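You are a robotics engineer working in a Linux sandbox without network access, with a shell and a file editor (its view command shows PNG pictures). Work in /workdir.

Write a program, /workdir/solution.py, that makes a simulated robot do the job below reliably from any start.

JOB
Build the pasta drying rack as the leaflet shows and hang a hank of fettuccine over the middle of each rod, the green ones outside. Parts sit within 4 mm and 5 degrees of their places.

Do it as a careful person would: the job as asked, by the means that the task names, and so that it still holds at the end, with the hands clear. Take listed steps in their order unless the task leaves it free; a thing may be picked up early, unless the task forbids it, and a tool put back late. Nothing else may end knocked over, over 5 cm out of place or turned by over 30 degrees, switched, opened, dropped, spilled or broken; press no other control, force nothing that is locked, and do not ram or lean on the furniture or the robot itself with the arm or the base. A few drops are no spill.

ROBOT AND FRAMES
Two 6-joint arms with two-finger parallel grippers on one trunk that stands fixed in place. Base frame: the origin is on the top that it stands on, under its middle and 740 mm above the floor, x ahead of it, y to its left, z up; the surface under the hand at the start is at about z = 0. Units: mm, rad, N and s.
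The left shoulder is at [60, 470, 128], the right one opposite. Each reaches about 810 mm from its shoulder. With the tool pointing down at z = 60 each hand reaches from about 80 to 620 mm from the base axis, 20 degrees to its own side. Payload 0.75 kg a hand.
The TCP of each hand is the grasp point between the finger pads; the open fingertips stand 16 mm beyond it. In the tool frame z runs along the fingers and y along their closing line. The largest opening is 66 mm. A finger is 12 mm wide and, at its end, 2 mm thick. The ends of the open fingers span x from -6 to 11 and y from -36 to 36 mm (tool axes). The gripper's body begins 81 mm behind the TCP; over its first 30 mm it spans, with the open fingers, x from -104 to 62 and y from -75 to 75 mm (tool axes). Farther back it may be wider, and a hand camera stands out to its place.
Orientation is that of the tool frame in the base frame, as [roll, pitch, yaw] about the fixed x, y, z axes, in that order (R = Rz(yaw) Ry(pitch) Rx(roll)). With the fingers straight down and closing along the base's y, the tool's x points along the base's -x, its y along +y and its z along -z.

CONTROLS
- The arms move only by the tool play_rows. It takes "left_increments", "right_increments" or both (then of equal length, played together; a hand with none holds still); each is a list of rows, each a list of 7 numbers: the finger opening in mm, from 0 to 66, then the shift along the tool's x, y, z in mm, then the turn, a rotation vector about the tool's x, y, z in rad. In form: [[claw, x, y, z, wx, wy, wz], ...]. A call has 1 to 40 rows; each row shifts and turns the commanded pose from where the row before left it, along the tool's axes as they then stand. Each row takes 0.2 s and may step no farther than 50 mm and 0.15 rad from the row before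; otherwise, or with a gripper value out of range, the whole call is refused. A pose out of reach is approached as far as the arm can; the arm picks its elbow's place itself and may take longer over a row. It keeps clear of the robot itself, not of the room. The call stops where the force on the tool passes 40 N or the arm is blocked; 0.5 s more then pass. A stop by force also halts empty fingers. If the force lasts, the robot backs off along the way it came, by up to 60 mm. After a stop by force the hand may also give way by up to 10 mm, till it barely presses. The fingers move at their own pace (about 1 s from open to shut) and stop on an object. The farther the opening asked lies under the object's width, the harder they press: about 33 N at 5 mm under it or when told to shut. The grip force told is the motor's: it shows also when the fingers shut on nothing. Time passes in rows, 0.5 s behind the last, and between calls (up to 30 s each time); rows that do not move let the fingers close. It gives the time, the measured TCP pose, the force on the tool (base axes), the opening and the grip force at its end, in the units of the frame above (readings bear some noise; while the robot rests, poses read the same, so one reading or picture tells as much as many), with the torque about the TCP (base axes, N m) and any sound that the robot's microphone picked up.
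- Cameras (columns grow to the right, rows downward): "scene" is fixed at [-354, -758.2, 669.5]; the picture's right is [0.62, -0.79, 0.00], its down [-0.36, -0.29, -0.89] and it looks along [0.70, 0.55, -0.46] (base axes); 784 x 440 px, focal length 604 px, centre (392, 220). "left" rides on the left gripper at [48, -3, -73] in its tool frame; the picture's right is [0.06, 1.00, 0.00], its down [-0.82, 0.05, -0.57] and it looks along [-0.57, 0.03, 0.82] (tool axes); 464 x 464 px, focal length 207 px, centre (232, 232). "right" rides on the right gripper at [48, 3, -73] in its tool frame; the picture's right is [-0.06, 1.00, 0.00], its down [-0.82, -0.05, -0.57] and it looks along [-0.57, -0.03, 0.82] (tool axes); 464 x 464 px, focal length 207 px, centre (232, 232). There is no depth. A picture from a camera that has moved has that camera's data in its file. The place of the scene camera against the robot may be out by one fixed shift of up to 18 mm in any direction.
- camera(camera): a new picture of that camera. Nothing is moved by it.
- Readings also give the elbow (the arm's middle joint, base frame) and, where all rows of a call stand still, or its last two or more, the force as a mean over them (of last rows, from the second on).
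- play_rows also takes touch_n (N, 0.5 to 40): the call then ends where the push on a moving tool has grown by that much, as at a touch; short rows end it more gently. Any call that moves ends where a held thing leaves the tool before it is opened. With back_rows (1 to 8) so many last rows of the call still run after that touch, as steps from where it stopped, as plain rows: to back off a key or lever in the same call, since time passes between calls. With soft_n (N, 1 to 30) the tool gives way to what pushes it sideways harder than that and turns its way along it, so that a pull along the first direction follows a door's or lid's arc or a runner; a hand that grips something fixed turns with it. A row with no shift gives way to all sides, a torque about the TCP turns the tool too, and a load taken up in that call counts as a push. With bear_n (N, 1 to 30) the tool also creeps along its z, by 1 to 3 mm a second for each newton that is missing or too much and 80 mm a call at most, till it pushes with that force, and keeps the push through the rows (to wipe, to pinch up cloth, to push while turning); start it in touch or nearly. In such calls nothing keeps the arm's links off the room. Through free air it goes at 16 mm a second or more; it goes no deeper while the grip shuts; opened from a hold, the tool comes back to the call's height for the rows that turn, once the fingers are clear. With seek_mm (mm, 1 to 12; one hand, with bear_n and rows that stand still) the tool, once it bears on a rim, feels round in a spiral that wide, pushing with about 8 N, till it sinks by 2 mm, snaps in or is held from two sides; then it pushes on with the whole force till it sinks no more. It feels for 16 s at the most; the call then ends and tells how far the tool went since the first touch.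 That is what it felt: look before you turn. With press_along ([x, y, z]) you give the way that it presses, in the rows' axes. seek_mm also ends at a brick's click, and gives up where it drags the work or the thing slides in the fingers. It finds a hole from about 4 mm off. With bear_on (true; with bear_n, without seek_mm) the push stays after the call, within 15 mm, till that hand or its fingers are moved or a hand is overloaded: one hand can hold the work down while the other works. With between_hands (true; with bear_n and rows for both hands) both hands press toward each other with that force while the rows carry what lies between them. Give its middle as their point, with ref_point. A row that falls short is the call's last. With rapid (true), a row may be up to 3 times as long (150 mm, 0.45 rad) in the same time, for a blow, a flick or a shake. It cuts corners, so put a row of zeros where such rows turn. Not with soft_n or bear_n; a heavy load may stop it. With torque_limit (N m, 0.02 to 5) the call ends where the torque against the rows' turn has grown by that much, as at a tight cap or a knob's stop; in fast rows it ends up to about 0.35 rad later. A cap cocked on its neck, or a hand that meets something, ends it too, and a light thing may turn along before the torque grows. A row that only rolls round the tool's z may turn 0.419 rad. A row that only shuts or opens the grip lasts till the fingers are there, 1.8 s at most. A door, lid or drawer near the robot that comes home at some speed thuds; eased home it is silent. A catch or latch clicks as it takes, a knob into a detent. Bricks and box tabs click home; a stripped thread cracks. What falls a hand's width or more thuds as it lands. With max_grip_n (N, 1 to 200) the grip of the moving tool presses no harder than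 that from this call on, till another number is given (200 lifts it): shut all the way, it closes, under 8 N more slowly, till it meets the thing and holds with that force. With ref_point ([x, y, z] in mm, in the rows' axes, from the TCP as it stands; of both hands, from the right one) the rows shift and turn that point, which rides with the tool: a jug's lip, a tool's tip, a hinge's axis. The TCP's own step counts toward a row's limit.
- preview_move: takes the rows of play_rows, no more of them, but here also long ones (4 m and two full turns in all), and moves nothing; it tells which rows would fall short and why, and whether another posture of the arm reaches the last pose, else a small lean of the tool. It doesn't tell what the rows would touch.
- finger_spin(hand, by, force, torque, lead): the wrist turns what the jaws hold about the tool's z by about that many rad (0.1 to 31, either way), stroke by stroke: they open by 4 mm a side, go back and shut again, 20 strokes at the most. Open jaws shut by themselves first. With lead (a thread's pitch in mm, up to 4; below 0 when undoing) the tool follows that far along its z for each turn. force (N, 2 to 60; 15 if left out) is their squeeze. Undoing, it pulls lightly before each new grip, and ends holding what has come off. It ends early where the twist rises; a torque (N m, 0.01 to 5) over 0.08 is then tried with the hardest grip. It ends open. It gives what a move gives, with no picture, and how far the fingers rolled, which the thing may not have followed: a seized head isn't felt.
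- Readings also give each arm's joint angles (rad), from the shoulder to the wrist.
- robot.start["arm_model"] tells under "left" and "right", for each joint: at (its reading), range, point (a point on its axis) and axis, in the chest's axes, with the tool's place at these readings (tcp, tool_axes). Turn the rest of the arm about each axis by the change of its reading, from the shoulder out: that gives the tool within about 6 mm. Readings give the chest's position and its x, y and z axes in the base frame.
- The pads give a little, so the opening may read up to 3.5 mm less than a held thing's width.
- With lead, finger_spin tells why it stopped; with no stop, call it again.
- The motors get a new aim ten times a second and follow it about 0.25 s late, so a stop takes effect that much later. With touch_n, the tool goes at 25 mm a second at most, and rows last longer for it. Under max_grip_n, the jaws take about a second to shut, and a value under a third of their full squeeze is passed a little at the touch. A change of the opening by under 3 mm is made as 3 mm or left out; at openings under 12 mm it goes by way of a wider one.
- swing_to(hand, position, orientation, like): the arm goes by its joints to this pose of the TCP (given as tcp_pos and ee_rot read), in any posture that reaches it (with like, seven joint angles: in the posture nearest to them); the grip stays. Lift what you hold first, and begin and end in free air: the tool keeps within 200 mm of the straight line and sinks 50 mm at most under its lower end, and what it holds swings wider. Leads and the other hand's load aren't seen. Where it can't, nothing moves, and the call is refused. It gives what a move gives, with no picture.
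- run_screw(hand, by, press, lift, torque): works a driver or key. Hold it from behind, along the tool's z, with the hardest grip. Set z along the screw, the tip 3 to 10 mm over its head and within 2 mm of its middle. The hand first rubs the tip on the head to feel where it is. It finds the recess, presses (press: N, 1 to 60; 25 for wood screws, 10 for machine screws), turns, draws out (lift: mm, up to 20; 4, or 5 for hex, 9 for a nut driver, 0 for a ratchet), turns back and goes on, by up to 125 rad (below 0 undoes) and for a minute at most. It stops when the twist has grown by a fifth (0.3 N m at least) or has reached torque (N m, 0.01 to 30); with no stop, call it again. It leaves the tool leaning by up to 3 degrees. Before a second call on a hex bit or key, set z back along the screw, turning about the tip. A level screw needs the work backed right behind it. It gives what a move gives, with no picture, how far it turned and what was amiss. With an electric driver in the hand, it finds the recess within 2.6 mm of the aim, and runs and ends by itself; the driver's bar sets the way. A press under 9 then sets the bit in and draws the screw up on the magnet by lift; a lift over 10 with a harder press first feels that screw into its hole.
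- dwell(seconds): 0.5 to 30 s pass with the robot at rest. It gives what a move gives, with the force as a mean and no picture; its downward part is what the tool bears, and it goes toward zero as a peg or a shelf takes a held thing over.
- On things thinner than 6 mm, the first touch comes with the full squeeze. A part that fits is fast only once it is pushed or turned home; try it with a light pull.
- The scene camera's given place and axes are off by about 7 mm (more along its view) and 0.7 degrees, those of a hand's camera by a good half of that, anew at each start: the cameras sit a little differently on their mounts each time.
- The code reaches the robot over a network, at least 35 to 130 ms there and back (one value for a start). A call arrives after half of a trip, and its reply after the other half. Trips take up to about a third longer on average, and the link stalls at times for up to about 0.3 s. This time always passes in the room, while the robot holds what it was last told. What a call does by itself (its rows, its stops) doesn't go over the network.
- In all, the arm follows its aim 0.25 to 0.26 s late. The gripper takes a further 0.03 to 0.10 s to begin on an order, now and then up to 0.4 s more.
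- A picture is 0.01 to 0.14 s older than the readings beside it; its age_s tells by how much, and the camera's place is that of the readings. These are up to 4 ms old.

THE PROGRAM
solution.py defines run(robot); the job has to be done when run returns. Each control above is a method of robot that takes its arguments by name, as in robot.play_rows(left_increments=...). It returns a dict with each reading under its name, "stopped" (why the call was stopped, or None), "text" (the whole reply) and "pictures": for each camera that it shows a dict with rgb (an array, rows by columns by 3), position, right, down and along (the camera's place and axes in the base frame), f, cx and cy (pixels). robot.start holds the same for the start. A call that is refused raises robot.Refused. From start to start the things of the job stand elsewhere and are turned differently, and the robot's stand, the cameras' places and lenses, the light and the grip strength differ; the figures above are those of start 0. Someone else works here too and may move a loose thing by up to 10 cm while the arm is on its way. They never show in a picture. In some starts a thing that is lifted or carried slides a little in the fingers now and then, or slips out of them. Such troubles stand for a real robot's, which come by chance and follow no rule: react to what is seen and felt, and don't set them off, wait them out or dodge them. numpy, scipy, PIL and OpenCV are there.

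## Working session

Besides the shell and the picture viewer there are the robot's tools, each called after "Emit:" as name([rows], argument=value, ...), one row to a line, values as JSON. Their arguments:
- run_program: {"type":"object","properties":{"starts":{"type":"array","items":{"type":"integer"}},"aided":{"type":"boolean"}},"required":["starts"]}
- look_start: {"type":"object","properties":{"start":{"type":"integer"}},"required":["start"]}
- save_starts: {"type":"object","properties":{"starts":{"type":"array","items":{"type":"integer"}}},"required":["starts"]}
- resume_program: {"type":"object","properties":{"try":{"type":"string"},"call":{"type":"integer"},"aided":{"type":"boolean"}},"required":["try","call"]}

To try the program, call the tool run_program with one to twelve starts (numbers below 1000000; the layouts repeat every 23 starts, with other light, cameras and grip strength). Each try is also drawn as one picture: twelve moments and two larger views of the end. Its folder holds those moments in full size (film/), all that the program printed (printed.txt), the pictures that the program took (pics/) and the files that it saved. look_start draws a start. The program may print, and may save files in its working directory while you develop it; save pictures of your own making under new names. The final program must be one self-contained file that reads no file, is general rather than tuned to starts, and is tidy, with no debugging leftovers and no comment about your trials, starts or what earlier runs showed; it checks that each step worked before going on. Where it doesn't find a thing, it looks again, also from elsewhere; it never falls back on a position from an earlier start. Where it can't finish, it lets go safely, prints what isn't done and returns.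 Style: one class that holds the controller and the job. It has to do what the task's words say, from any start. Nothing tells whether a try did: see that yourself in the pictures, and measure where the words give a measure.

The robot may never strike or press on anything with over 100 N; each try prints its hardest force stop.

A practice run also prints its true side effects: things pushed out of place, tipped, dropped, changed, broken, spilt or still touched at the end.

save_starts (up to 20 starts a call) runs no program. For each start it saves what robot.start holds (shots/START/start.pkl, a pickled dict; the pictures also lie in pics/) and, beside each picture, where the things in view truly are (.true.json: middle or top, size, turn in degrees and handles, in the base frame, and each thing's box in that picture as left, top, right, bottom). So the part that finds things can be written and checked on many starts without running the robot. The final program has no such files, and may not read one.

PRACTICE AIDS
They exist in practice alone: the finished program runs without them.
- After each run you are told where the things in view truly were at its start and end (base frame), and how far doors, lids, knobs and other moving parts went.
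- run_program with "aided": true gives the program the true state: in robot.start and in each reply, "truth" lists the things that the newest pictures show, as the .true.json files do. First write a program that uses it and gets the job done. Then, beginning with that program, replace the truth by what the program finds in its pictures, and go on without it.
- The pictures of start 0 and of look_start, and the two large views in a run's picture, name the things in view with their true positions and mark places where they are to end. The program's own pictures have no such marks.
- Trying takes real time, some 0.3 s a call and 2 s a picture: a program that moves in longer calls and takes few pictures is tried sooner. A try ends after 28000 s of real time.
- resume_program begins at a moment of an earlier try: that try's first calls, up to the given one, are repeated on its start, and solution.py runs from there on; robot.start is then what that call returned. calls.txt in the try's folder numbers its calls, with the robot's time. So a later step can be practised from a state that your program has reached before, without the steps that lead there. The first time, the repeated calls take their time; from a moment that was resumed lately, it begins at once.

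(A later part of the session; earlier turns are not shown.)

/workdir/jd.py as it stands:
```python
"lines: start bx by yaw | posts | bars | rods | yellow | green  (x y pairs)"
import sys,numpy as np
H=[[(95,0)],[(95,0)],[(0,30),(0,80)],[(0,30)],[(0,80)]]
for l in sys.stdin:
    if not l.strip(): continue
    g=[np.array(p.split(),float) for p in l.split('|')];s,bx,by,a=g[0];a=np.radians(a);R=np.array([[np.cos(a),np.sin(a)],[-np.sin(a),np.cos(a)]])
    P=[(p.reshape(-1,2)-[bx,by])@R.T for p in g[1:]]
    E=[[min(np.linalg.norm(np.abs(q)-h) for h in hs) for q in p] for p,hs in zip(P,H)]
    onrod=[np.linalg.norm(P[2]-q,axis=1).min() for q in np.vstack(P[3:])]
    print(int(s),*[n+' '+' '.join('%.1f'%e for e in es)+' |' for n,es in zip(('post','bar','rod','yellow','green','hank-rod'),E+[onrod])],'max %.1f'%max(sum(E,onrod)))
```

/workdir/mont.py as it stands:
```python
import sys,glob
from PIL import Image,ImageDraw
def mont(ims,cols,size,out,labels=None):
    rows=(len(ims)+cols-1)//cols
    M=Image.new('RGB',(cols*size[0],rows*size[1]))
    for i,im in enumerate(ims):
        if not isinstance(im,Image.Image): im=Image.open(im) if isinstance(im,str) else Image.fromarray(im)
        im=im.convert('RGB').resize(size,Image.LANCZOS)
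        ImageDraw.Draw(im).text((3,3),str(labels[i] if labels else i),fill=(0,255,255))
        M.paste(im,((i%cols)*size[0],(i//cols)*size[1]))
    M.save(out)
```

View /workdir/runs/051_start505/film.png

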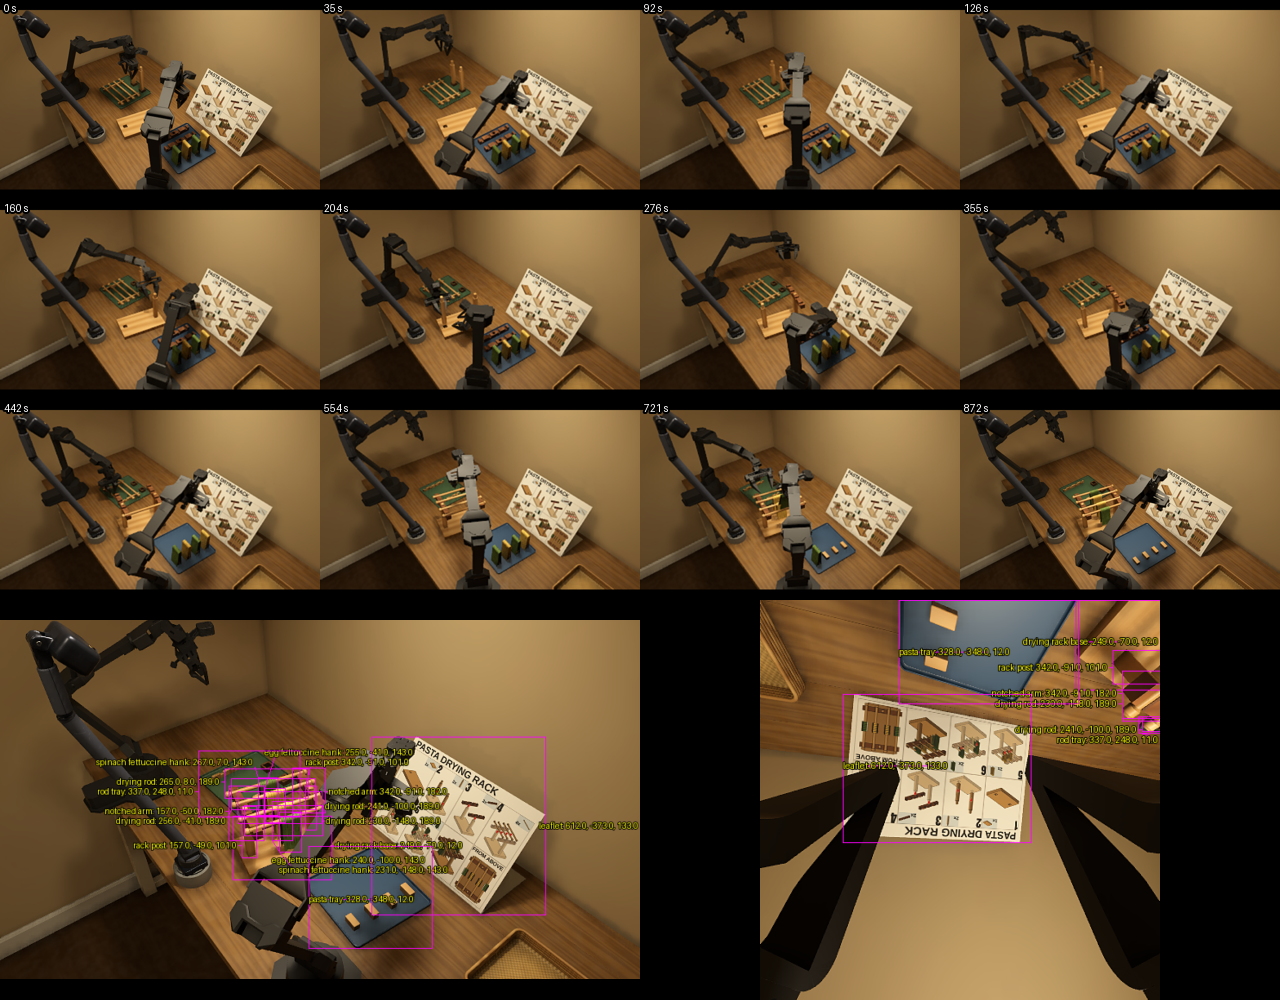

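Emit:
run_program(starts=[512,513,514,515,516,517,518,519,520,521,522,523])

```text
start 512: the program ran to its end; ended at 752 s after 464 calls; force stops 0; side effects: none; picture: runs/052_start512/film.png
truly, at the start (base frame, mm): drying rack base middle [247.0, -60.0, 12.0], turned -169.0 degrees; rack post middle [417.0, 265.0, 101.0], turned -90.0 degrees; notched arm middle [325.0, -247.0, 17.0], turned -92.0 degrees; rack post middle [417.0, 170.0, 101.0], turned -90.0 degrees; notched arm middle [322.0, -327.0, 17.0], turned 80.0 degrees; drying rod middle [230.0, 245.0, 22.0], turned -90.0 degrees; spinach fettuccine hank middle [229.0, -391.0, 59.0], turned -92.0 degrees; drying rod middle [273.0, 245.0, 22.0], turned -90.0 degrees; egg fettuccine hank middle [289.0, -394.0, 59.0], turned -92.0 degrees; drying rod middle [316.0, 245.0, 22.0], turned -90.0 degrees; egg fettuccine hank middle [490.0, -405.0, 35.0], turned -92.0 degrees; drying rod middle [359.0, 245.0, 22.0], turned -90.0 degrees; spinach fettuccine hank middle [349.0, -396.0, 59.0], turned -92.0 degrees; pasta tray middle [321.0, -335.0, 12.0], turned -92.0 degrees; leaflet middle [615.0, -326.0, 133.0], turned -91.0 degrees; rod tray middle [325.0, 245.0, 11.0], turned -90.0 degrees
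truly, at the end (base frame, mm): drying rack base middle [247.0, -59.0, 12.0], turned -169.0 degrees; rack post middle [340.0, -41.0, 101.0], turned -79.0 degrees; notched arm middle [154.0, -77.0, 182.0], turned -169.0 degrees; rack post middle [154.0, -77.0, 101.0], turned -79.0 degrees; notched arm middle [340.0, -41.0, 182.0], turned -169.0 degrees; drying rod middle [243.0, -29.0, 189.0], turned 11.0 degrees; spinach fettuccine hank middle [264.0, -137.0, 143.0], turned 11.0 degrees; drying rod middle [230.0, 20.0, 189.0], turned -169.0 degrees; egg fettuccine hank middle [243.0, -28.0, 143.0], turned -169.0 degrees; drying rod middle [251.0, -89.0, 189.0], turned -169.0 degrees; egg fettuccine hank middle [251.0, -89.0, 143.0], turned 11.0 degrees; drying rod middle [264.0, -137.0, 189.0], turned 11.0 degrees; spinach fettuccine hank middle [230.0, 20.0, 143.0], turned 11.0 degrees; pasta tray middle [321.0, -335.0, 12.0], turned -92.0 degrees; rod tray middle [324.0, 245.0, 11.0], turned -90.0 degrees; leaflet middle [622.0, -327.0, 133.0], turned -90.0 degrees
The rack is built and the pasta hangs on it.

start 513: the program ran to its end; ended at 791 s after 480 calls; force stops 0; side effects: none; picture: runs/052_start513/film.png
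truly, at the start (base frame, mm): drying rack base middle [325.0, -141.0, 12.0], turned 13.0 degrees; rack post middle [417.0, 165.0, 101.0], turned -90.0 degrees; notched arm middle [343.0, -318.0, 17.0], turned -101.0 degrees; rack post middle [417.0, 70.0, 101.0], turned -90.0 degrees; notched arm middle [331.0, -377.0, 17.0], turned -101.0 degrees; drying rod middle [230.0, 145.0, 22.0], turned -90.0 degrees; spinach fettuccine hank middle [227.0, -447.0, 59.0], turned -101.0 degrees; drying rod middle [273.0, 145.0, 22.0], turned -90.0 degrees; egg fettuccine hank middle [285.0, -458.0, 59.0], turned -101.0 degrees; drying rod middle [316.0, 145.0, 22.0], turned -90.0 degrees; egg fettuccine hank middle [403.0, -480.0, 59.0], turned -101.0 degrees; drying rod middle [359.0, 145.0, 22.0], turned -90.0 degrees; spinach fettuccine hank middle [344.0, -469.0, 59.0], turned -101.0 degrees; pasta tray middle [326.0, -405.0, 12.0], turned -101.0 degrees; rod tray middle [325.0, 145.0, 11.0], turned -90.0 degrees; leaflet middle [615.0, -472.0, 133.0], turned -92.0 degrees
truly, at the end (base frame, mm): drying rack base middle [325.0, -141.0, 12.0], turned 13.0 degrees; rack post middle [418.0, -120.0, 101.0], turned -77.0 degrees; notched arm middle [232.0, -163.0, 182.0], turned 13.0 degrees; rack post middle [233.0, -163.0, 101.0], turned -77.0 degrees; notched arm middle [418.0, -120.0, 182.0], turned 13.0 degrees; drying rod middle [343.0, -220.0, 189.0], turned -167.0 degrees; spinach fettuccine hank middle [308.0, -64.0, 143.0], turned 13.0 degrees; drying rod middle [310.0, -63.0, 189.0], turned 13.0 degrees; egg fettuccine hank middle [319.0, -113.0, 143.0], turned -167.0 degrees; drying rod middle [319.0, -113.0, 189.0], turned -167.0 degrees; egg fettuccine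 hank middle [331.0, -171.0, 143.0], turned -167.0 degrees; drying rod middle [332.0, -170.0, 189.0], turned 13.0 degrees; spinach fettuccine hank middle [343.0, -220.0, 143.0], turned -167.0 degrees; pasta tray middle [326.0, -405.0, 12.0], turned -101.0 degrees; leaflet middle [615.0, -472.0, 133.0], turned -92.0 degrees; rod tray middle [324.0, 145.0, 11.0], turned -90.0 degrees
Trouble: the post does not go into its place
Trouble: the bar is not where it was
The rack is built and the pasta hangs on it.

start 514: the program ran to its end; ended at 679 s after 414 calls; force stops 0; side effects: none; picture: runs/052_start514/film.png
truly, at the start (base frame, mm): drying rack base middle [301.0, -181.0, 12.0], turned 169.0 degrees; rack post middle [417.0, 165.0, 101.0], turned -90.0 degrees; notched arm middle [325.0, -347.0, 17.0], turned -90.0 degrees; rack post middle [417.0, 70.0, 101.0], turned -90.0 degrees; notched arm middle [325.0, -407.0, 17.0], turned -90.0 degrees; drying rod middle [230.0, 145.0, 22.0], turned -90.0 degrees; spinach fettuccine hank middle [235.0, -495.0, 59.0], turned -90.0 degrees; drying rod middle [273.0, 145.0, 22.0], turned -90.0 degrees; egg fettuccine hank middle [295.0, -495.0, 59.0], turned -90.0 degrees; drying rod middle [316.0, 145.0, 22.0], turned -90.0 degrees; egg fettuccine hank middle [415.0, -495.0, 59.0], turned -90.0 degrees; drying rod middle [359.0, 145.0, 22.0], turned -90.0 degrees; spinach fettuccine hank middle [355.0, -495.0, 59.0], turned -90.0 degrees; pasta tray middle [325.0, -435.0, 12.0], turned -90.0 degrees; rod tray middle [325.0, 145.0, 11.0], turned -90.0 degrees
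truly, at the end (base frame, mm): drying rack base middle [302.0, -181.0, 12.0], turned 169.0 degrees; rack post middle [209.0, -164.0, 101.0], turned -101.0 degrees; notched arm middle [395.0, -199.0, 182.0], turned -11.0 degrees; rack post middle [395.0, -199.0, 101.0], turned 169.0 degrees; notched arm middle [208.0, -164.0, 182.0], turned -11.0 degrees; drying rod middle [295.0, -211.0, 189.0], turned 169.0 degrees; spinach fettuccine hank middle [315.0, -103.0, 143.0], turned 169.0 degrees; drying rod middle [285.0, -260.0, 189.0], turned 169.0 degrees; egg fettuccine hank middle [307.0, -151.0, 143.0], turned -11.0 degrees; drying rod middle [316.0, -103.0, 189.0], turned 169.0 degrees; egg fettuccine hank middle [295.0, -211.0, 143.0], turned -11.0 degrees; drying rod middle [306.0, -151.0, 189.0], turned 169.0 degrees; spinach fettuccine hank middle [287.0, -260.0, 143.0], turned -11.0 degrees; pasta tray middle [325.0, -435.0, 12.0], turned -90.0 degrees; leaflet middle [610.0, -480.0, 133.0], turned -90.0 degrees; rod tray middle [325.0, 145.0, 11.0], turned -90.0 degrees
The rack is built and the pasta hangs on it.

start 515: the program ran to its end; ended at 762 s after 455 calls; force stops 0; side effects: none; picture: runs/052_start515/film.png
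truly, at the start (base frame, mm): drying rack base middle [371.0, -29.0, 12.0], turned 156.0 degrees; rack post middle [417.0, 265.0, 101.0], turned -90.0 degrees; notched arm middle [325.0, -247.0, 17.0], turned -90.0 degrees; rack post middle [417.0, 170.0, 101.0], turned -90.0 degrees; notched arm middle [369.0, -186.0, 13.0], turned 95.0 degrees; drying rod middle [230.0, 245.0, 22.0], turned -90.0 degrees; spinach fettuccine hank middle [235.0, -395.0, 59.0], turned -90.0 degrees; drying rod middle [273.0, 245.0, 22.0], turned -90.0 degrees; egg fettuccine hank middle [295.0, -395.0, 59.0], turned -90.0 degrees; drying rod middle [316.0, 245.0, 22.0], turned -90.0 degrees; egg fettuccine hank middle [415.0, -395.0, 59.0], turned -90.0 degrees; drying rod middle [359.0, 245.0, 22.0], turned -90.0 degrees; spinach fettuccine hank middle [355.0, -395.0, 59.0], turned -90.0 degrees; rod tray middle [325.0, 245.0, 11.0], turned -90.0 degrees; pasta tray middle [325.0, -335.0, 12.0], turned -90.0 degrees; leaflet middle [610.0, -380.0, 133.0], turned -90.0 degrees
truly, at the end (base frame, mm): drying rack base middle [371.0, -29.0, 12.0], turned 156.0 degrees; rack post middle [284.0, 10.0, 101.0], turned -114.0 degrees; notched arm middle [284.0, 10.0, 182.0], turned 156.0 degrees; rack post middle [458.0, -67.0, 101.0], turned -24.0 degrees; notched arm middle [458.0, -67.0, 182.0], turned 156.0 degrees; drying rod middle [384.0, -2.0, 189.0], turned 156.0 degrees; spinach fettuccine hank middle [403.0, 45.0, 143.0], turned 156.0 degrees; drying rod middle [359.0, -57.0, 189.0], turned 156.0 degrees; egg fettuccine hank middle [384.0, -2.0, 143.0], turned 156.0 degrees; drying rod middle [403.0, 45.0, 189.0], turned 156.0 degrees; egg fettuccine hank middle [360.0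, -58.0, 143.0], turned 156.0 degrees; drying rod middle [339.0, -102.0, 189.0], turned 156.0 degrees; spinach fettuccine hank middle [338.0, -101.0, 143.0], turned 156.0 degrees; pasta tray middle [325.0, -335.0, 12.0], turned -90.0 degrees; rod tray middle [325.0, 245.0, 11.0], turned -90.0 degrees; leaflet middle [610.0, -380.0, 133.0], turned -90.0 degrees
The rack is built and the pasta hangs on it.

start 516: the program ran to its end; ended at 739 s after 465 calls; force stops 0; side effects: none; picture: runs/052_start516/film.png
truly, at the start (base frame, mm): drying rack base middle [298.0, -57.0, 12.0], turned -1.0 degrees; rack post middle [417.0, 265.0, 101.0], turned -90.0 degrees; notched arm middle [324.0, -251.0, 17.0], turned -92.0 degrees; rack post middle [417.0, 170.0, 101.0], turned -90.0 degrees; notched arm middle [322.0, -311.0, 17.0], turned -92.0 degrees; drying rod middle [230.0, 245.0, 22.0], turned -90.0 degrees; spinach fettuccine hank middle [229.0, -396.0, 59.0], turned -92.0 degrees; drying rod middle [273.0, 245.0, 22.0], turned -90.0 degrees; egg fettuccine hank middle [289.0, -398.0, 59.0], turned -92.0 degrees; drying rod middle [316.0, 245.0, 22.0], turned -90.0 degrees; egg fettuccine hank middle [409.0, -402.0, 59.0], turned -92.0 degrees; drying rod middle [359.0, 245.0, 22.0], turned -90.0 degrees; spinach fettuccine hank middle [349.0, -400.0, 59.0], turned -92.0 degrees; rod tray middle [325.0, 245.0, 11.0], turned -90.0 degrees; pasta tray middle [321.0, -339.0, 12.0], turned -92.0 degrees; leaflet middle [610.0, -380.0, 133.0], turned -90.0 degrees
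truly, at the end (base frame, mm): drying rack base middle [298.0, -57.0, 12.0], turned -1.0 degrees; rack post middle [393.0, -59.0, 101.0], turned -92.0 degrees; notched arm middle [204.0, -54.0, 182.0], turned 179.0 degrees; rack post middle [204.0, -54.0, 101.0], turned -91.0 degrees; notched arm middle [393.0, -59.0, 182.0], turned -2.0 degrees; drying rod middle [298.0, -87.0, 189.0], turned 179.0 degrees; spinach fettuccine hank middle [300.0, 24.0, 143.0], turned -1.0 degrees; drying rod middle [298.0, -26.0, 189.0], turned 179.0 degrees; egg fettuccine hank middle [297.0, -87.0, 143.0], turned -1.0 degrees; drying rod middle [301.0, 24.0, 189.0], turned 179.0 degrees; egg fettuccine hank middle [299.0, -27.0, 143.0], turned 179.0 degrees; drying rod middle [296.0, -136.0, 189.0], turned -1.0 degrees; spinach fettuccine hank middle [296.0, -136.0, 143.0], turned -1.0 degrees; pasta tray middle [321.0, -339.0, 12.0], turned -92.0 degrees; rod tray middle [324.0, 245.0, 11.0], turned -90.0 degrees; leaflet middle [610.0, -380.0, 133.0], turned -90.0 degrees
The rack is built and the pasta hangs on it.

start 517: the program ran to its end; ended at 882 s after 589 calls; force stops 0; side effects: none; picture: runs/052_start517/film.png
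truly, at the start (base frame, mm): drying rack base middle [276.0, -26.0, 12.0], turned -26.0 degrees; rack post middle [417.0, 265.0, 101.0], turned -90.0 degrees; notched arm middle [331.0, -220.0, 17.0], turned -92.0 degrees; rack post middle [417.0, 170.0, 101.0], turned -90.0 degrees; notched arm middle [329.0, -280.0, 17.0], turned -92.0 degrees; drying rod middle [230.0, 245.0, 22.0], turned -90.0 degrees; spinach fettuccine hank middle [236.0, -365.0, 59.0], turned -92.0 degrees; drying rod middle [273.0, 245.0, 22.0], turned -90.0 degrees; egg fettuccine hank middle [292.0, -328.0, 59.0], turned -169.0 degrees; drying rod middle [316.0, 245.0, 22.0], turned -90.0 degrees; egg fettuccine hank middle [416.0, -371.0, 59.0], turned -92.0 degrees; drying rod middle [359.0, 245.0, 22.0], turned -90.0 degrees; spinach fettuccine hank middle [356.0, -369.0, 59.0], turned -92.0 degrees; pasta tray middle [328.0, -308.0, 12.0], turned -92.0 degrees; rod tray middle [325.0, 245.0, 11.0], turned -90.0 degrees; leaflet middle [610.0, -383.0, 133.0], turned -90.0 degrees
truly, at the end (base frame, mm): drying rack base middle [276.0, -25.0, 12.0], turned -26.0 degrees; rack post middle [361.0, -67.0, 101.0], turned -116.0 degrees; notched arm middle [361.0, -67.0, 182.0], turned 154.0 degrees; rack post middle [191.0, 17.0, 101.0], turned -116.0 degrees; notched arm middle [191.0, 17.0, 182.0], turned 154.0 degrees; drying rod middle [289.0, 2.0, 189.0], turned -26.0 degrees; spinach fettuccine hank middle [241.0, -97.0, 143.0], turned 154.0 degrees; drying rod middle [262.0, -52.0, 189.0], turned -26.0 degrees; egg fettuccine hank middle [290.0, 2.0, 143.0], turned -26.0 degrees; drying rod middle [310.0, 47.0, 189.0], turned -26.0 degrees; egg fettuccine hank middle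 [263.0, -52.0, 143.0], turned -26.0 degrees; drying rod middle [241.0, -97.0, 189.0], turned 154.0 degrees; spinach fettuccine hank middle [311.0, 46.0, 143.0], turned -26.0 degrees; pasta tray middle [328.0, -308.0, 12.0], turned -92.0 degrees; rod tray middle [323.0, 245.0, 11.0], turned -90.0 degrees; leaflet middle [610.0, -383.0, 133.0], turned -90.0 degrees
The rack is built and the pasta hangs on it.

start 518: the program ran to its end; ended at 681 s after 439 calls; force stops 0; side effects: none; picture: runs/052_start518/film.png
truly, at the start (base frame, mm): drying rack base middle [249.0, -47.0, 12.0], turned 20.0 degrees; rack post middle [417.0, 265.0, 101.0], turned -90.0 degrees; notched arm middle [332.0, -231.0, 17.0], turned -95.0 degrees; rack post middle [417.0, 170.0, 101.0], turned -90.0 degrees; notched arm middle [327.0, -291.0, 17.0], turned -95.0 degrees; drying rod middle [230.0, 245.0, 22.0], turned -90.0 degrees; spinach fettuccine hank middle [230.0, -371.0, 59.0], turned -95.0 degrees; drying rod middle [273.0, 245.0, 22.0], turned -90.0 degrees; egg fettuccine hank middle [289.0, -376.0, 59.0], turned -95.0 degrees; drying rod middle [316.0, 245.0, 22.0], turned -90.0 degrees; egg fettuccine hank middle [409.0, -387.0, 59.0], turned -95.0 degrees; drying rod middle [359.0, 245.0, 22.0], turned -90.0 degrees; spinach fettuccine hank middle [349.0, -381.0, 59.0], turned -95.0 degrees; rod tray middle [325.0, 245.0, 11.0], turned -90.0 degrees; pasta tray middle [324.0, -319.0, 12.0], turned -95.0 degrees; leaflet middle [613.0, -282.0, 133.0], turned -92.0 degrees
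truly, at the end (base frame, mm): drying rack base middle [249.0, -47.0, 12.0], turned 20.0 degrees; rack post middle [159.0, -79.0, 101.0], turned -160.0 degrees; notched arm middle [159.0, -79.0, 182.0], turned -161.0 degrees; rack post middle [338.0, -15.0, 101.0], turned -71.0 degrees; notched arm middle [339.0, -14.0, 182.0], turned 19.0 degrees; drying rod middle [239.0, -18.0, 189.0], turned 20.0 degrees; spinach fettuccine hank middle [223.0, 30.0, 143.0], turned 20.0 degrees; drying rod middle [257.0, -76.0, 189.0], turned 20.0 degrees; egg fettuccine hank middle [238.0, -18.0, 143.0], turned -160.0 degrees; drying rod middle [224.0, 30.0, 189.0], turned -160.0 degrees; egg fettuccine hank middle [259.0, -75.0, 143.0], turned 20.0 degrees; drying rod middle [274.0, -123.0, 189.0], turned 20.0 degrees; spinach fettuccine hank middle [275.0, -122.0, 143.0], turned 20.0 degrees; pasta tray middle [324.0, -319.0, 12.0], turned -95.0 degrees; rod tray middle [325.0, 245.0, 11.0], turned -90.0 degrees; leaflet middle [613.0, -282.0, 133.0], turned -92.0 degrees
The rack is built and the pasta hangs on it.

start 519: the program ran to its end; ended at 704 s after 445 calls; force stops 0; side effects: none; picture: runs/052_start519/film.png
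truly, at the start (base frame, mm): drying rack base middle [367.0, -34.0, 12.0], turned -16.0 degrees; rack post middle [415.0, 278.0, 101.0], turned -85.0 degrees; notched arm middle [325.0, -247.0, 17.0], turned -90.0 degrees; rack post middle [423.0, 183.0, 101.0], turned -85.0 degrees; notched arm middle [325.0, -307.0, 17.0], turned -90.0 degrees; drying rod middle [230.0, 242.0, 22.0], turned -85.0 degrees; spinach fettuccine hank middle [235.0, -395.0, 59.0], turned -90.0 degrees; drying rod middle [273.0, 246.0, 22.0], turned -85.0 degrees; egg fettuccine hank middle [295.0, -395.0, 59.0], turned -90.0 degrees; drying rod middle [316.0, 249.0, 22.0], turned -85.0 degrees; egg fettuccine hank middle [493.0, -396.0, 39.0], turned -90.0 degrees; drying rod middle [359.0, 253.0, 22.0], turned -85.0 degrees; spinach fettuccine hank middle [355.0, -395.0, 59.0], turned -90.0 degrees; rod tray middle [325.0, 250.0, 11.0], turned -85.0 degrees; pasta tray middle [325.0, -335.0, 12.0], turned -90.0 degrees; leaflet middle [610.0, -380.0, 133.0], turned -90.0 degrees
truly, at the end (base frame, mm): drying rack base middle [368.0, -34.0, 12.0], turned -16.0 degrees; rack post middle [276.0, -8.0, 101.0], turned -106.0 degrees; notched arm middle [276.0, -8.0, 182.0], turned 164.0 degrees; rack post middle [459.0, -61.0, 101.0], turned -106.0 degrees; notched arm middle [459.0, -61.0, 182.0], turned 164.0 degrees; drying rod middle [359.0, -63.0, 189.0], turned 164.0 degrees; spinach fettuccine hank middle [344.0, -110.0, 143.0], turned -16.0 degrees; drying rod middle [375.0, -5.0, 189.0], turned -16.0 degrees; egg fettuccine hank middle [359.0, -63.0, 143.0], turned -16.0 degrees; drying rod middle [391.0, 43.0, 189.0], turned 164.0 degrees; egg fettuccine hank middle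 [375.0, -5.0, 143.0], turned -16.0 degrees; drying rod middle [345.0, -111.0, 189.0], turned 164.0 degrees; spinach fettuccine hank middle [391.0, 42.0, 143.0], turned -16.0 degrees; pasta tray middle [325.0, -335.0, 12.0], turned -90.0 degrees; rod tray middle [325.0, 250.0, 11.0], turned -85.0 degrees; leaflet middle [610.0, -380.0, 133.0], turned -90.0 degrees
The rack is built and the pasta hangs on it.

start 520: the program ran to its end; ended at 732 s after 457 calls; force stops 0; side effects: none; picture: runs/052_start520/film.png
truly, at the start (base frame, mm): drying rack base middle [281.0, -49.0, 12.0], turned 95.0 degrees; rack post middle [417.0, 265.0, 101.0], turned -90.0 degrees; notched arm middle [325.0, -247.0, 17.0], turned -90.0 degrees; rack post middle [417.0, 170.0, 101.0], turned -90.0 degrees; notched arm middle [325.0, -307.0, 17.0], turned -90.0 degrees; drying rod middle [230.0, 245.0, 22.0], turned -90.0 degrees; spinach fettuccine hank middle [235.0, -395.0, 59.0], turned -90.0 degrees; drying rod middle [273.0, 245.0, 22.0], turned -90.0 degrees; egg fettuccine hank middle [295.0, -395.0, 59.0], turned -90.0 degrees; drying rod middle [316.0, 245.0, 22.0], turned -90.0 degrees; egg fettuccine hank middle [415.0, -395.0, 59.0], turned -90.0 degrees; drying rod middle [359.0, 245.0, 22.0], turned -90.0 degrees; spinach fettuccine hank middle [355.0, -395.0, 59.0], turned -90.0 degrees; pasta tray middle [325.0, -335.0, 12.0], turned -90.0 degrees; rod tray middle [325.0, 245.0, 11.0], turned -90.0 degrees; leaflet middle [613.0, -373.0, 133.0], turned -91.0 degrees
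truly, at the end (base frame, mm): drying rack base middle [281.0, -48.0, 12.0], turned 95.0 degrees; rack post middle [290.0, -143.0, 101.0], turned -85.0 degrees; notched arm middle [290.0, -143.0, 182.0], turned -85.0 degrees; rack post middle [273.0, 46.0, 101.0], turned -85.0 degrees; notched arm middle [272.0, 46.0, 182.0], turned 95.0 degrees; drying rod middle [361.0, -43.0, 189.0], turned 95.0 degrees; spinach fettuccine hank middle [361.0, -44.0, 143.0], turned 95.0 degrees; drying rod middle [202.0, -56.0, 189.0], turned 95.0 degrees; egg fettuccine hank middle [311.0, -47.0, 143.0], turned -85.0 degrees; drying rod middle [311.0, -47.0, 189.0], turned 95.0 degrees; egg fettuccine hank middle [251.0, -50.0, 143.0], turned -85.0 degrees; drying rod middle [251.0, -51.0, 189.0], turned 95.0 degrees; spinach fettuccine hank middle [201.0, -53.0, 143.0], turned -85.0 degrees; pasta tray middle [325.0, -335.0, 12.0], turned -90.0 degrees; rod tray middle [325.0, 245.0, 11.0], turned -90.0 degrees; leaflet middle [613.0, -373.0, 133.0], turned -91.0 degrees
The rack is built and the pasta hangs on it.

start 521: the program ran to its end; ended at 796 s after 541 calls; force stops 0; side effects: none; picture: runs/052_start521/film.png
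truly, at the start (base frame, mm): drying rack base middle [253.0, -43.0, 12.0], turned -96.0 degrees; rack post middle [422.0, 266.0, 101.0], turned -91.0 degrees; notched arm middle [326.0, -237.0, 17.0], turned -90.0 degrees; rack post middle [421.0, 171.0, 101.0], turned -91.0 degrees; notched arm middle [326.0, -297.0, 17.0], turned -90.0 degrees; drying rod middle [235.0, 249.0, 22.0], turned -91.0 degrees; spinach fettuccine hank middle [236.0, -385.0, 59.0], turned -90.0 degrees; drying rod middle [278.0, 248.0, 22.0], turned -91.0 degrees; egg fettuccine hank middle [296.0, -385.0, 59.0], turned -90.0 degrees; drying rod middle [321.0, 248.0, 22.0], turned -91.0 degrees; egg fettuccine hank middle [416.0, -385.0, 59.0], turned -90.0 degrees; drying rod middle [364.0, 247.0, 22.0], turned -91.0 degrees; spinach fettuccine hank middle [356.0, -385.0, 59.0], turned -90.0 degrees; pasta tray middle [326.0, -325.0, 12.0], turned -90.0 degrees; rod tray middle [330.0, 247.0, 11.0], turned -91.0 degrees; leaflet middle [614.0, -430.0, 133.0], turned -88.0 degrees
truly, at the end (base frame, mm): drying rack base middle [253.0, -43.0, 12.0], turned -96.0 degrees; rack post middle [242.0, -137.0, 101.0], turned -96.0 degrees; notched arm middle [242.0, -137.0, 182.0], turned 83.0 degrees; rack post middle [264.0, 51.0, 101.0], turned -97.0 degrees; notched arm middle [264.0, 51.0, 182.0], turned 83.0 degrees; drying rod middle [332.0, -54.0, 189.0], turned 84.0 degrees; spinach fettuccine hank middle [332.0, -54.0, 143.0], turned 84.0 degrees; drying rod middle [174.0, -33.0, 189.0], turned 83.0 degrees; egg fettuccine hank middle [283.0, -47.0, 143.0], turned 83.0 degrees; drying rod middle [283.0, -46.0, 189.0], turned 83.0 degrees; egg fettuccine hank middle [224.0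, -39.0, 143.0], turned -97.0 degrees; drying rod middle [224.0, -38.0, 189.0], turned 83.0 degrees; spinach fettuccine hank middle [174.0, -35.0, 143.0], turned -97.0 degrees; pasta tray middle [326.0, -325.0, 12.0], turned -90.0 degrees; rod tray middle [329.0, 248.0, 11.0], turned -91.0 degrees; leaflet middle [614.0, -430.0, 133.0], turned -88.0 degrees
The rack is built and the pasta hangs on it.

start 522: the program ran to its end; ended at 850 s after 533 calls; force stops 0; side effects: none; picture: runs/052_start522/film.png
truly, at the start (base frame, mm): drying rack base middle [394.0, -52.0, 12.0], turned -75.0 degrees; rack post middle [417.0, 265.0, 101.0], turned -90.0 degrees; notched arm middle [327.0, -251.0, 17.0], turned -91.0 degrees; rack post middle [417.0, 170.0, 101.0], turned -90.0 degrees; notched arm middle [326.0, -311.0, 17.0], turned -91.0 degrees; drying rod middle [230.0, 245.0, 22.0], turned -90.0 degrees; spinach fettuccine hank middle [235.0, -398.0, 59.0], turned -91.0 degrees; drying rod middle [273.0, 245.0, 22.0], turned -90.0 degrees; egg fettuccine hank middle [295.0, -398.0, 59.0], turned -91.0 degrees; drying rod middle [316.0, 245.0, 22.0], turned -90.0 degrees; egg fettuccine hank middle [415.0, -400.0, 59.0], turned -91.0 degrees; drying rod middle [359.0, 245.0, 22.0], turned -90.0 degrees; spinach fettuccine hank middle [355.0, -399.0, 59.0], turned -91.0 degrees; pasta tray middle [326.0, -339.0, 12.0], turned -91.0 degrees; rod tray middle [325.0, 245.0, 11.0], turned -90.0 degrees; leaflet middle [614.0, -384.0, 133.0], turned -90.0 degrees
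truly, at the end (base frame, mm): drying rack base middle [394.0, -52.0, 12.0], turned -75.0 degrees; rack post middle [369.0, 40.0, 101.0], turned -75.0 degrees; notched arm middle [369.0, 40.0, 182.0], turned 105.0 degrees; rack post middle [418.0, -144.0, 101.0], turned -74.0 degrees; notched arm middle [418.0, -144.0, 182.0], turned 106.0 degrees; drying rod middle [316.0, -73.0, 189.0], turned 105.0 degrees; spinach fettuccine hank middle [316.0, -74.0, 143.0], turned 105.0 degrees; drying rod middle [471.0, -31.0, 189.0], turned -75.0 degrees; egg fettuccine hank middle [365.0, -60.0, 143.0], turned -75.0 degrees; drying rod middle [423.0, -46.0, 189.0], turned 105.0 degrees; egg fettuccine hank middle [422.0, -44.0, 143.0], turned -75.0 degrees; drying rod middle [365.0, -61.0, 189.0], turned 105.0 degrees; spinach fettuccine hank middle [471.0, -31.0, 143.0], turned -75.0 degrees; pasta tray middle [326.0, -339.0, 12.0], turned -91.0 degrees; rod tray middle [325.0, 245.0, 11.0], turned -90.0 degrees; leaflet middle [614.0, -384.0, 133.0], turned -90.0 degrees
Trouble: the yellow hank is not seen as it was in the fingers
The rack is built and the pasta hangs on it.

start 523: the program ran to its end; ended at 694 s after 431 calls; force stops 0; side effects: none; picture: runs/052_start523/film.png
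truly, at the start (base frame, mm): drying rack base middle [350.0, -48.0, 12.0], turned 125.0 degrees; rack post middle [417.0, 265.0, 101.0], turned -90.0 degrees; notched arm middle [323.0, -250.0, 17.0], turned -91.0 degrees; rack post middle [417.0, 170.0, 101.0], turned -90.0 degrees; notched arm middle [322.0, -310.0, 17.0], turned -91.0 degrees; drying rod middle [230.0, 245.0, 22.0], turned -90.0 degrees; spinach fettuccine hank middle [231.0, -397.0, 59.0], turned -91.0 degrees; drying rod middle [273.0, 245.0, 22.0], turned -90.0 degrees; egg fettuccine hank middle [291.0, -397.0, 59.0], turned -91.0 degrees; drying rod middle [316.0, 245.0, 22.0], turned -90.0 degrees; egg fettuccine hank middle [411.0, -398.0, 59.0], turned -91.0 degrees; drying rod middle [359.0, 245.0, 22.0], turned -90.0 degrees; spinach fettuccine hank middle [351.0, -398.0, 59.0], turned -91.0 degrees; rod tray middle [325.0, 245.0, 11.0], turned -90.0 degrees; pasta tray middle [322.0, -338.0, 12.0], turned -91.0 degrees
truly, at the end (base frame, mm): drying rack base middle [349.0, -47.0, 12.0], turned 125.0 degrees; rack post middle [295.0, 30.0, 101.0], turned -144.0 degrees; notched arm middle [404.0, -125.0, 182.0], turned 125.0 degrees; rack post middle [404.0, -124.0, 101.0], turned -55.0 degrees; notched arm middle [295.0, 30.0, 182.0], turned 126.0 degrees; drying rod middle [284.0, -93.0, 189.0], turned 125.0 degrees; spinach fettuccine hank middle [284.0, -92.0, 143.0], turned 125.0 degrees; drying rod middle [414.0, 0.0, 189.0], turned -55.0 degrees; egg fettuccine hank middle [373.0, -29.0, 143.0], turned -55.0 degrees; drying rod middle [373.0, -29.0, 189.0], turned 125.0 degrees; egg fettuccine hank middle [325.0, -64.0, 143.0], turned -55.0 degrees; drying rod middle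 [326.0, -64.0, 189.0], turned 125.0 degrees; spinach fettuccine hank middle [414.0, 1.0, 143.0], turned -55.0 degrees; pasta tray middle [322.0, -338.0, 12.0], turned -91.0 degrees; rod tray middle [325.0, 245.0, 11.0], turned -90.0 degrees; leaflet middle [610.0, -391.0, 133.0], turned -91.0 degrees
The rack is built and the pasta hangs on it.
```

```bash
cd /workdir; cmp solution.py solution_051.py && echo same; ls runs/051_start504; for s in 504 505 506; do echo == $s; grep -n -E "dwell|stopped|reach" runs/051_start$s/calls.txt | cut -c1-200 | head; done; cat raw.py
```

```text
same
calls.txt
film
film.png
pics
printed.txt
solution.py
== 504
138:138 294.7 s dwell
== 505
88:88 202.2 s dwell
153:153 288.0 s dwell
== 506
269:269 502.6 s dwell
import sys,glob
from mont import mont
run=sys.argv[1];a,b=map(int,sys.argv[2:4]);step=int(sys.argv[4]) if len(sys.argv)>4 else 1
L=[l.split() for l in open(f'runs/{run}/calls.txt')]
cams=[int(l[0]) for l in L if l[-1]=='camera']
fs=[f for f in sorted(glob.glob(f'runs/{run}/pics/*.png'),key=lambda f:int(f.split('/')[-1].split('_')[0])) if '/000_' not in f]
print(len(cams),len(fs));cams=cams[-len(fs):]
sel=[(f,n) for f,n in zip(fs,cams) if a<=n<=b][::step]
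W=int(sys.argv[5]) if len(sys.argv)>5 else 8;mont([f for f,n in sel],W,(1920//W,)*2,'v/a.jpg',[f'{n}{f[-8]}' for f,n in sel])
```

```bash
cd /workdir && cmp solution.py solution_051.py && echo same && python3 jd.py <<'EOF'
512 247 -59 -169|340 -41 154 -77|154 -77 340 -41|243 -29 230 20 251 -89 264 -137|243 -28 251 -89|264 -137 230 20
513 325 -141 13|418 -120 233 -163|232 -163 418 -120|343 -220 310 -63 319 -113 332 -170|319 -113 331 -171|308 -64 343 -220
514 302 -181 169|209 -164 395 -199|395 -199 208 -164|295 -211 285 -260 316 -103 306 -151|307 -151 295 -211|315 -103 287 -260
515 371 -29 156|284 10 458 -67|284 10 458 -67|384 -2 359 -57 403 45 339 -102|384 -2 360 -58|403 45 338 -101
516 298 -57 -1|393 -59 204 -54|204 -54 393 -59|298 -87 298 -26 301 24 296 -136|297 -87 299 -27|300 24 296 -136
517 276 -25 -26|361 -67 191 17|361 -67 191 17|289 2 262 -52 310 47 241 -97|290 2 263 -52|241 -97 311 46
518 249 -47 20|159 -79 338 -15|159 -79 339 -14|239 -18 257 -76 224 30 274 -123|238 -18 259 -75|223 30 275 -122
519 368 -34 -16|276 -8 459 -61|276 -8 459 -61|359 -63 375 -5 391 43 345 -111|359 -63 375 -5|344 -110 391 42
520 281 -48 95|290 -143 273 46|290 -143 272 46|361 -43 202 -56 311 -47 251 -51|311 -47 251 -50|361 -44 201 -53
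521 253 -43 -96|242 -137 264 51|242 -137 264 51|332 -54 174 -33 283 -46 224 -38|283 -47 224 -39|332 -54 174 -35
522 394 -52 -75|369 40 418 -144|369 40 418 -144|316 -73 471 -31 423 -46 365 -61|365 -60 422 -44|316 -74 471 -31
523 349 -47 125|295 30 404 -124|404 -125 295 30|284 -93 414 0 373 -29 326 -64|373 -29 325 -64|284 -92 414 1
EOF
python3 raw.py 051_start504 126 162 1 6 && cp v/a.jpg v/s504.jpg; python3 raw.py 051_start505 141 178 1 6 && cp v/a.jpg v/s505.jpg; grep -n dwell runs/052_start5{13,22}/calls.txt
grep -n -E "open\(|import |print\(|truth|pickle|#.*(start [0-9]|trial|run [0-9])" solution.py
```

```text
same
512 post 0.3 0.3 | bar 0.3 0.3 | rod 1.8 1.8 1.8 1.8 | yellow 2.3 1.8 | green 1.8 1.8 | hank-rod 1.0 0.0 0.0 0.0 | max 2.3
513 post 0.6 0.8 | bar 0.8 0.6 | rod 1.1 3.0 1.4 0.3 | yellow 1.4 1.1 | green 1.4 1.1 | hank-rod 0.0 1.4 2.2 0.0 | max 3.0
514 post 1.2 0.3 | bar 0.3 1.4 | rod 1.4 1.8 1.4 1.8 | yellow 0.9 1.4 | green 2.3 0.5 | hank-rod 1.0 0.0 1.0 2.0 | max 2.3
515 post 0.4 0.7 | bar 0.4 0.7 | rod 0.9 0.6 1.1 0.5 | yellow 0.9 2.0 | green 1.1 1.2 | hank-rod 0.0 1.4 0.0 1.4 | max 2.0
516 post 0.3 1.7 | bar 1.7 0.3 | rod 0.5 1.1 1.9 1.2 | yellow 0.5 0.5 | green 1.2 1.2 | hank-rod 1.0 1.4 1.0 0.0 | max 1.9
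517 post 0.5 0.5 | bar 0.5 0.5 | rod 0.2 0.8 1.1 0.1 | yellow 0.8 0.2 | green 0.1 0.9 | hank-rod 1.0 1.0 0.0 1.4 | max 1.4
518 post 0.9 0.6 | bar 0.9 0.9 | rod 0.9 2.4 3.0 2.5 | yellow 1.1 0.3 | green 2.3 1.4 | hank-rod 1.0 2.2 1.0 1.4 | max 3.0
519 post 0.7 0.9 | bar 0.7 0.9 | rod 0.7 1.3 1.0 1.0 | yellow 0.7 1.3 | green 2.1 1.3 | hank-rod 0.0 0.0 1.4 1.0 | max 2.1
520 post 0.8 0.7 | bar 0.8 1.0 | rod 2.0 1.2 1.6 0.4 | yellow 1.6 0.6 | green 3.0 2.0 | hank-rod 0.0 1.0 1.0 3.2 | max 3.2
521 post 1.2 1.2 | bar 1.2 1.2 | rod 2.7 1.7 0.2 2.0 | yellow 0.9 1.2 | green 2.7 0.7 | hank-rod 1.0 1.0 0.0 2.0 | max 2.7
522 post 0.5 0.6 | bar 0.5 0.6 | rod 0.8 0.4 1.8 1.2 | yellow 0.2 1.0 | green 1.5 0.4 | hank-rod 1.0 2.2 1.0 0.0 | max 2.2
523 post 1.0 1.0 | bar 0.5 1.0 | rod 0.5 1.2 1.0 1.6 | yellow 1.0 0.6 | green 1.0 2.2 | hank-rod 0.0 1.0 1.0 1.0 | max 2.2
182 182
210 210
runs/052_start513/calls.txt:132:132 263.4 s dwell
runs/052_start522/calls.txt:398:398 669.2 s dwell
8:from itertools import islice, product, takewhile
9:from types import SimpleNamespace as Record
11:import cv2
12:import numpy as np
13:from scipy.spatial.transform import Rotation
2315:            print(f"Trouble: {trouble}")
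2346:        print("Not done: " + "; ".join(left) + "." if left else "The rack is built and the pasta hangs on it.")
```

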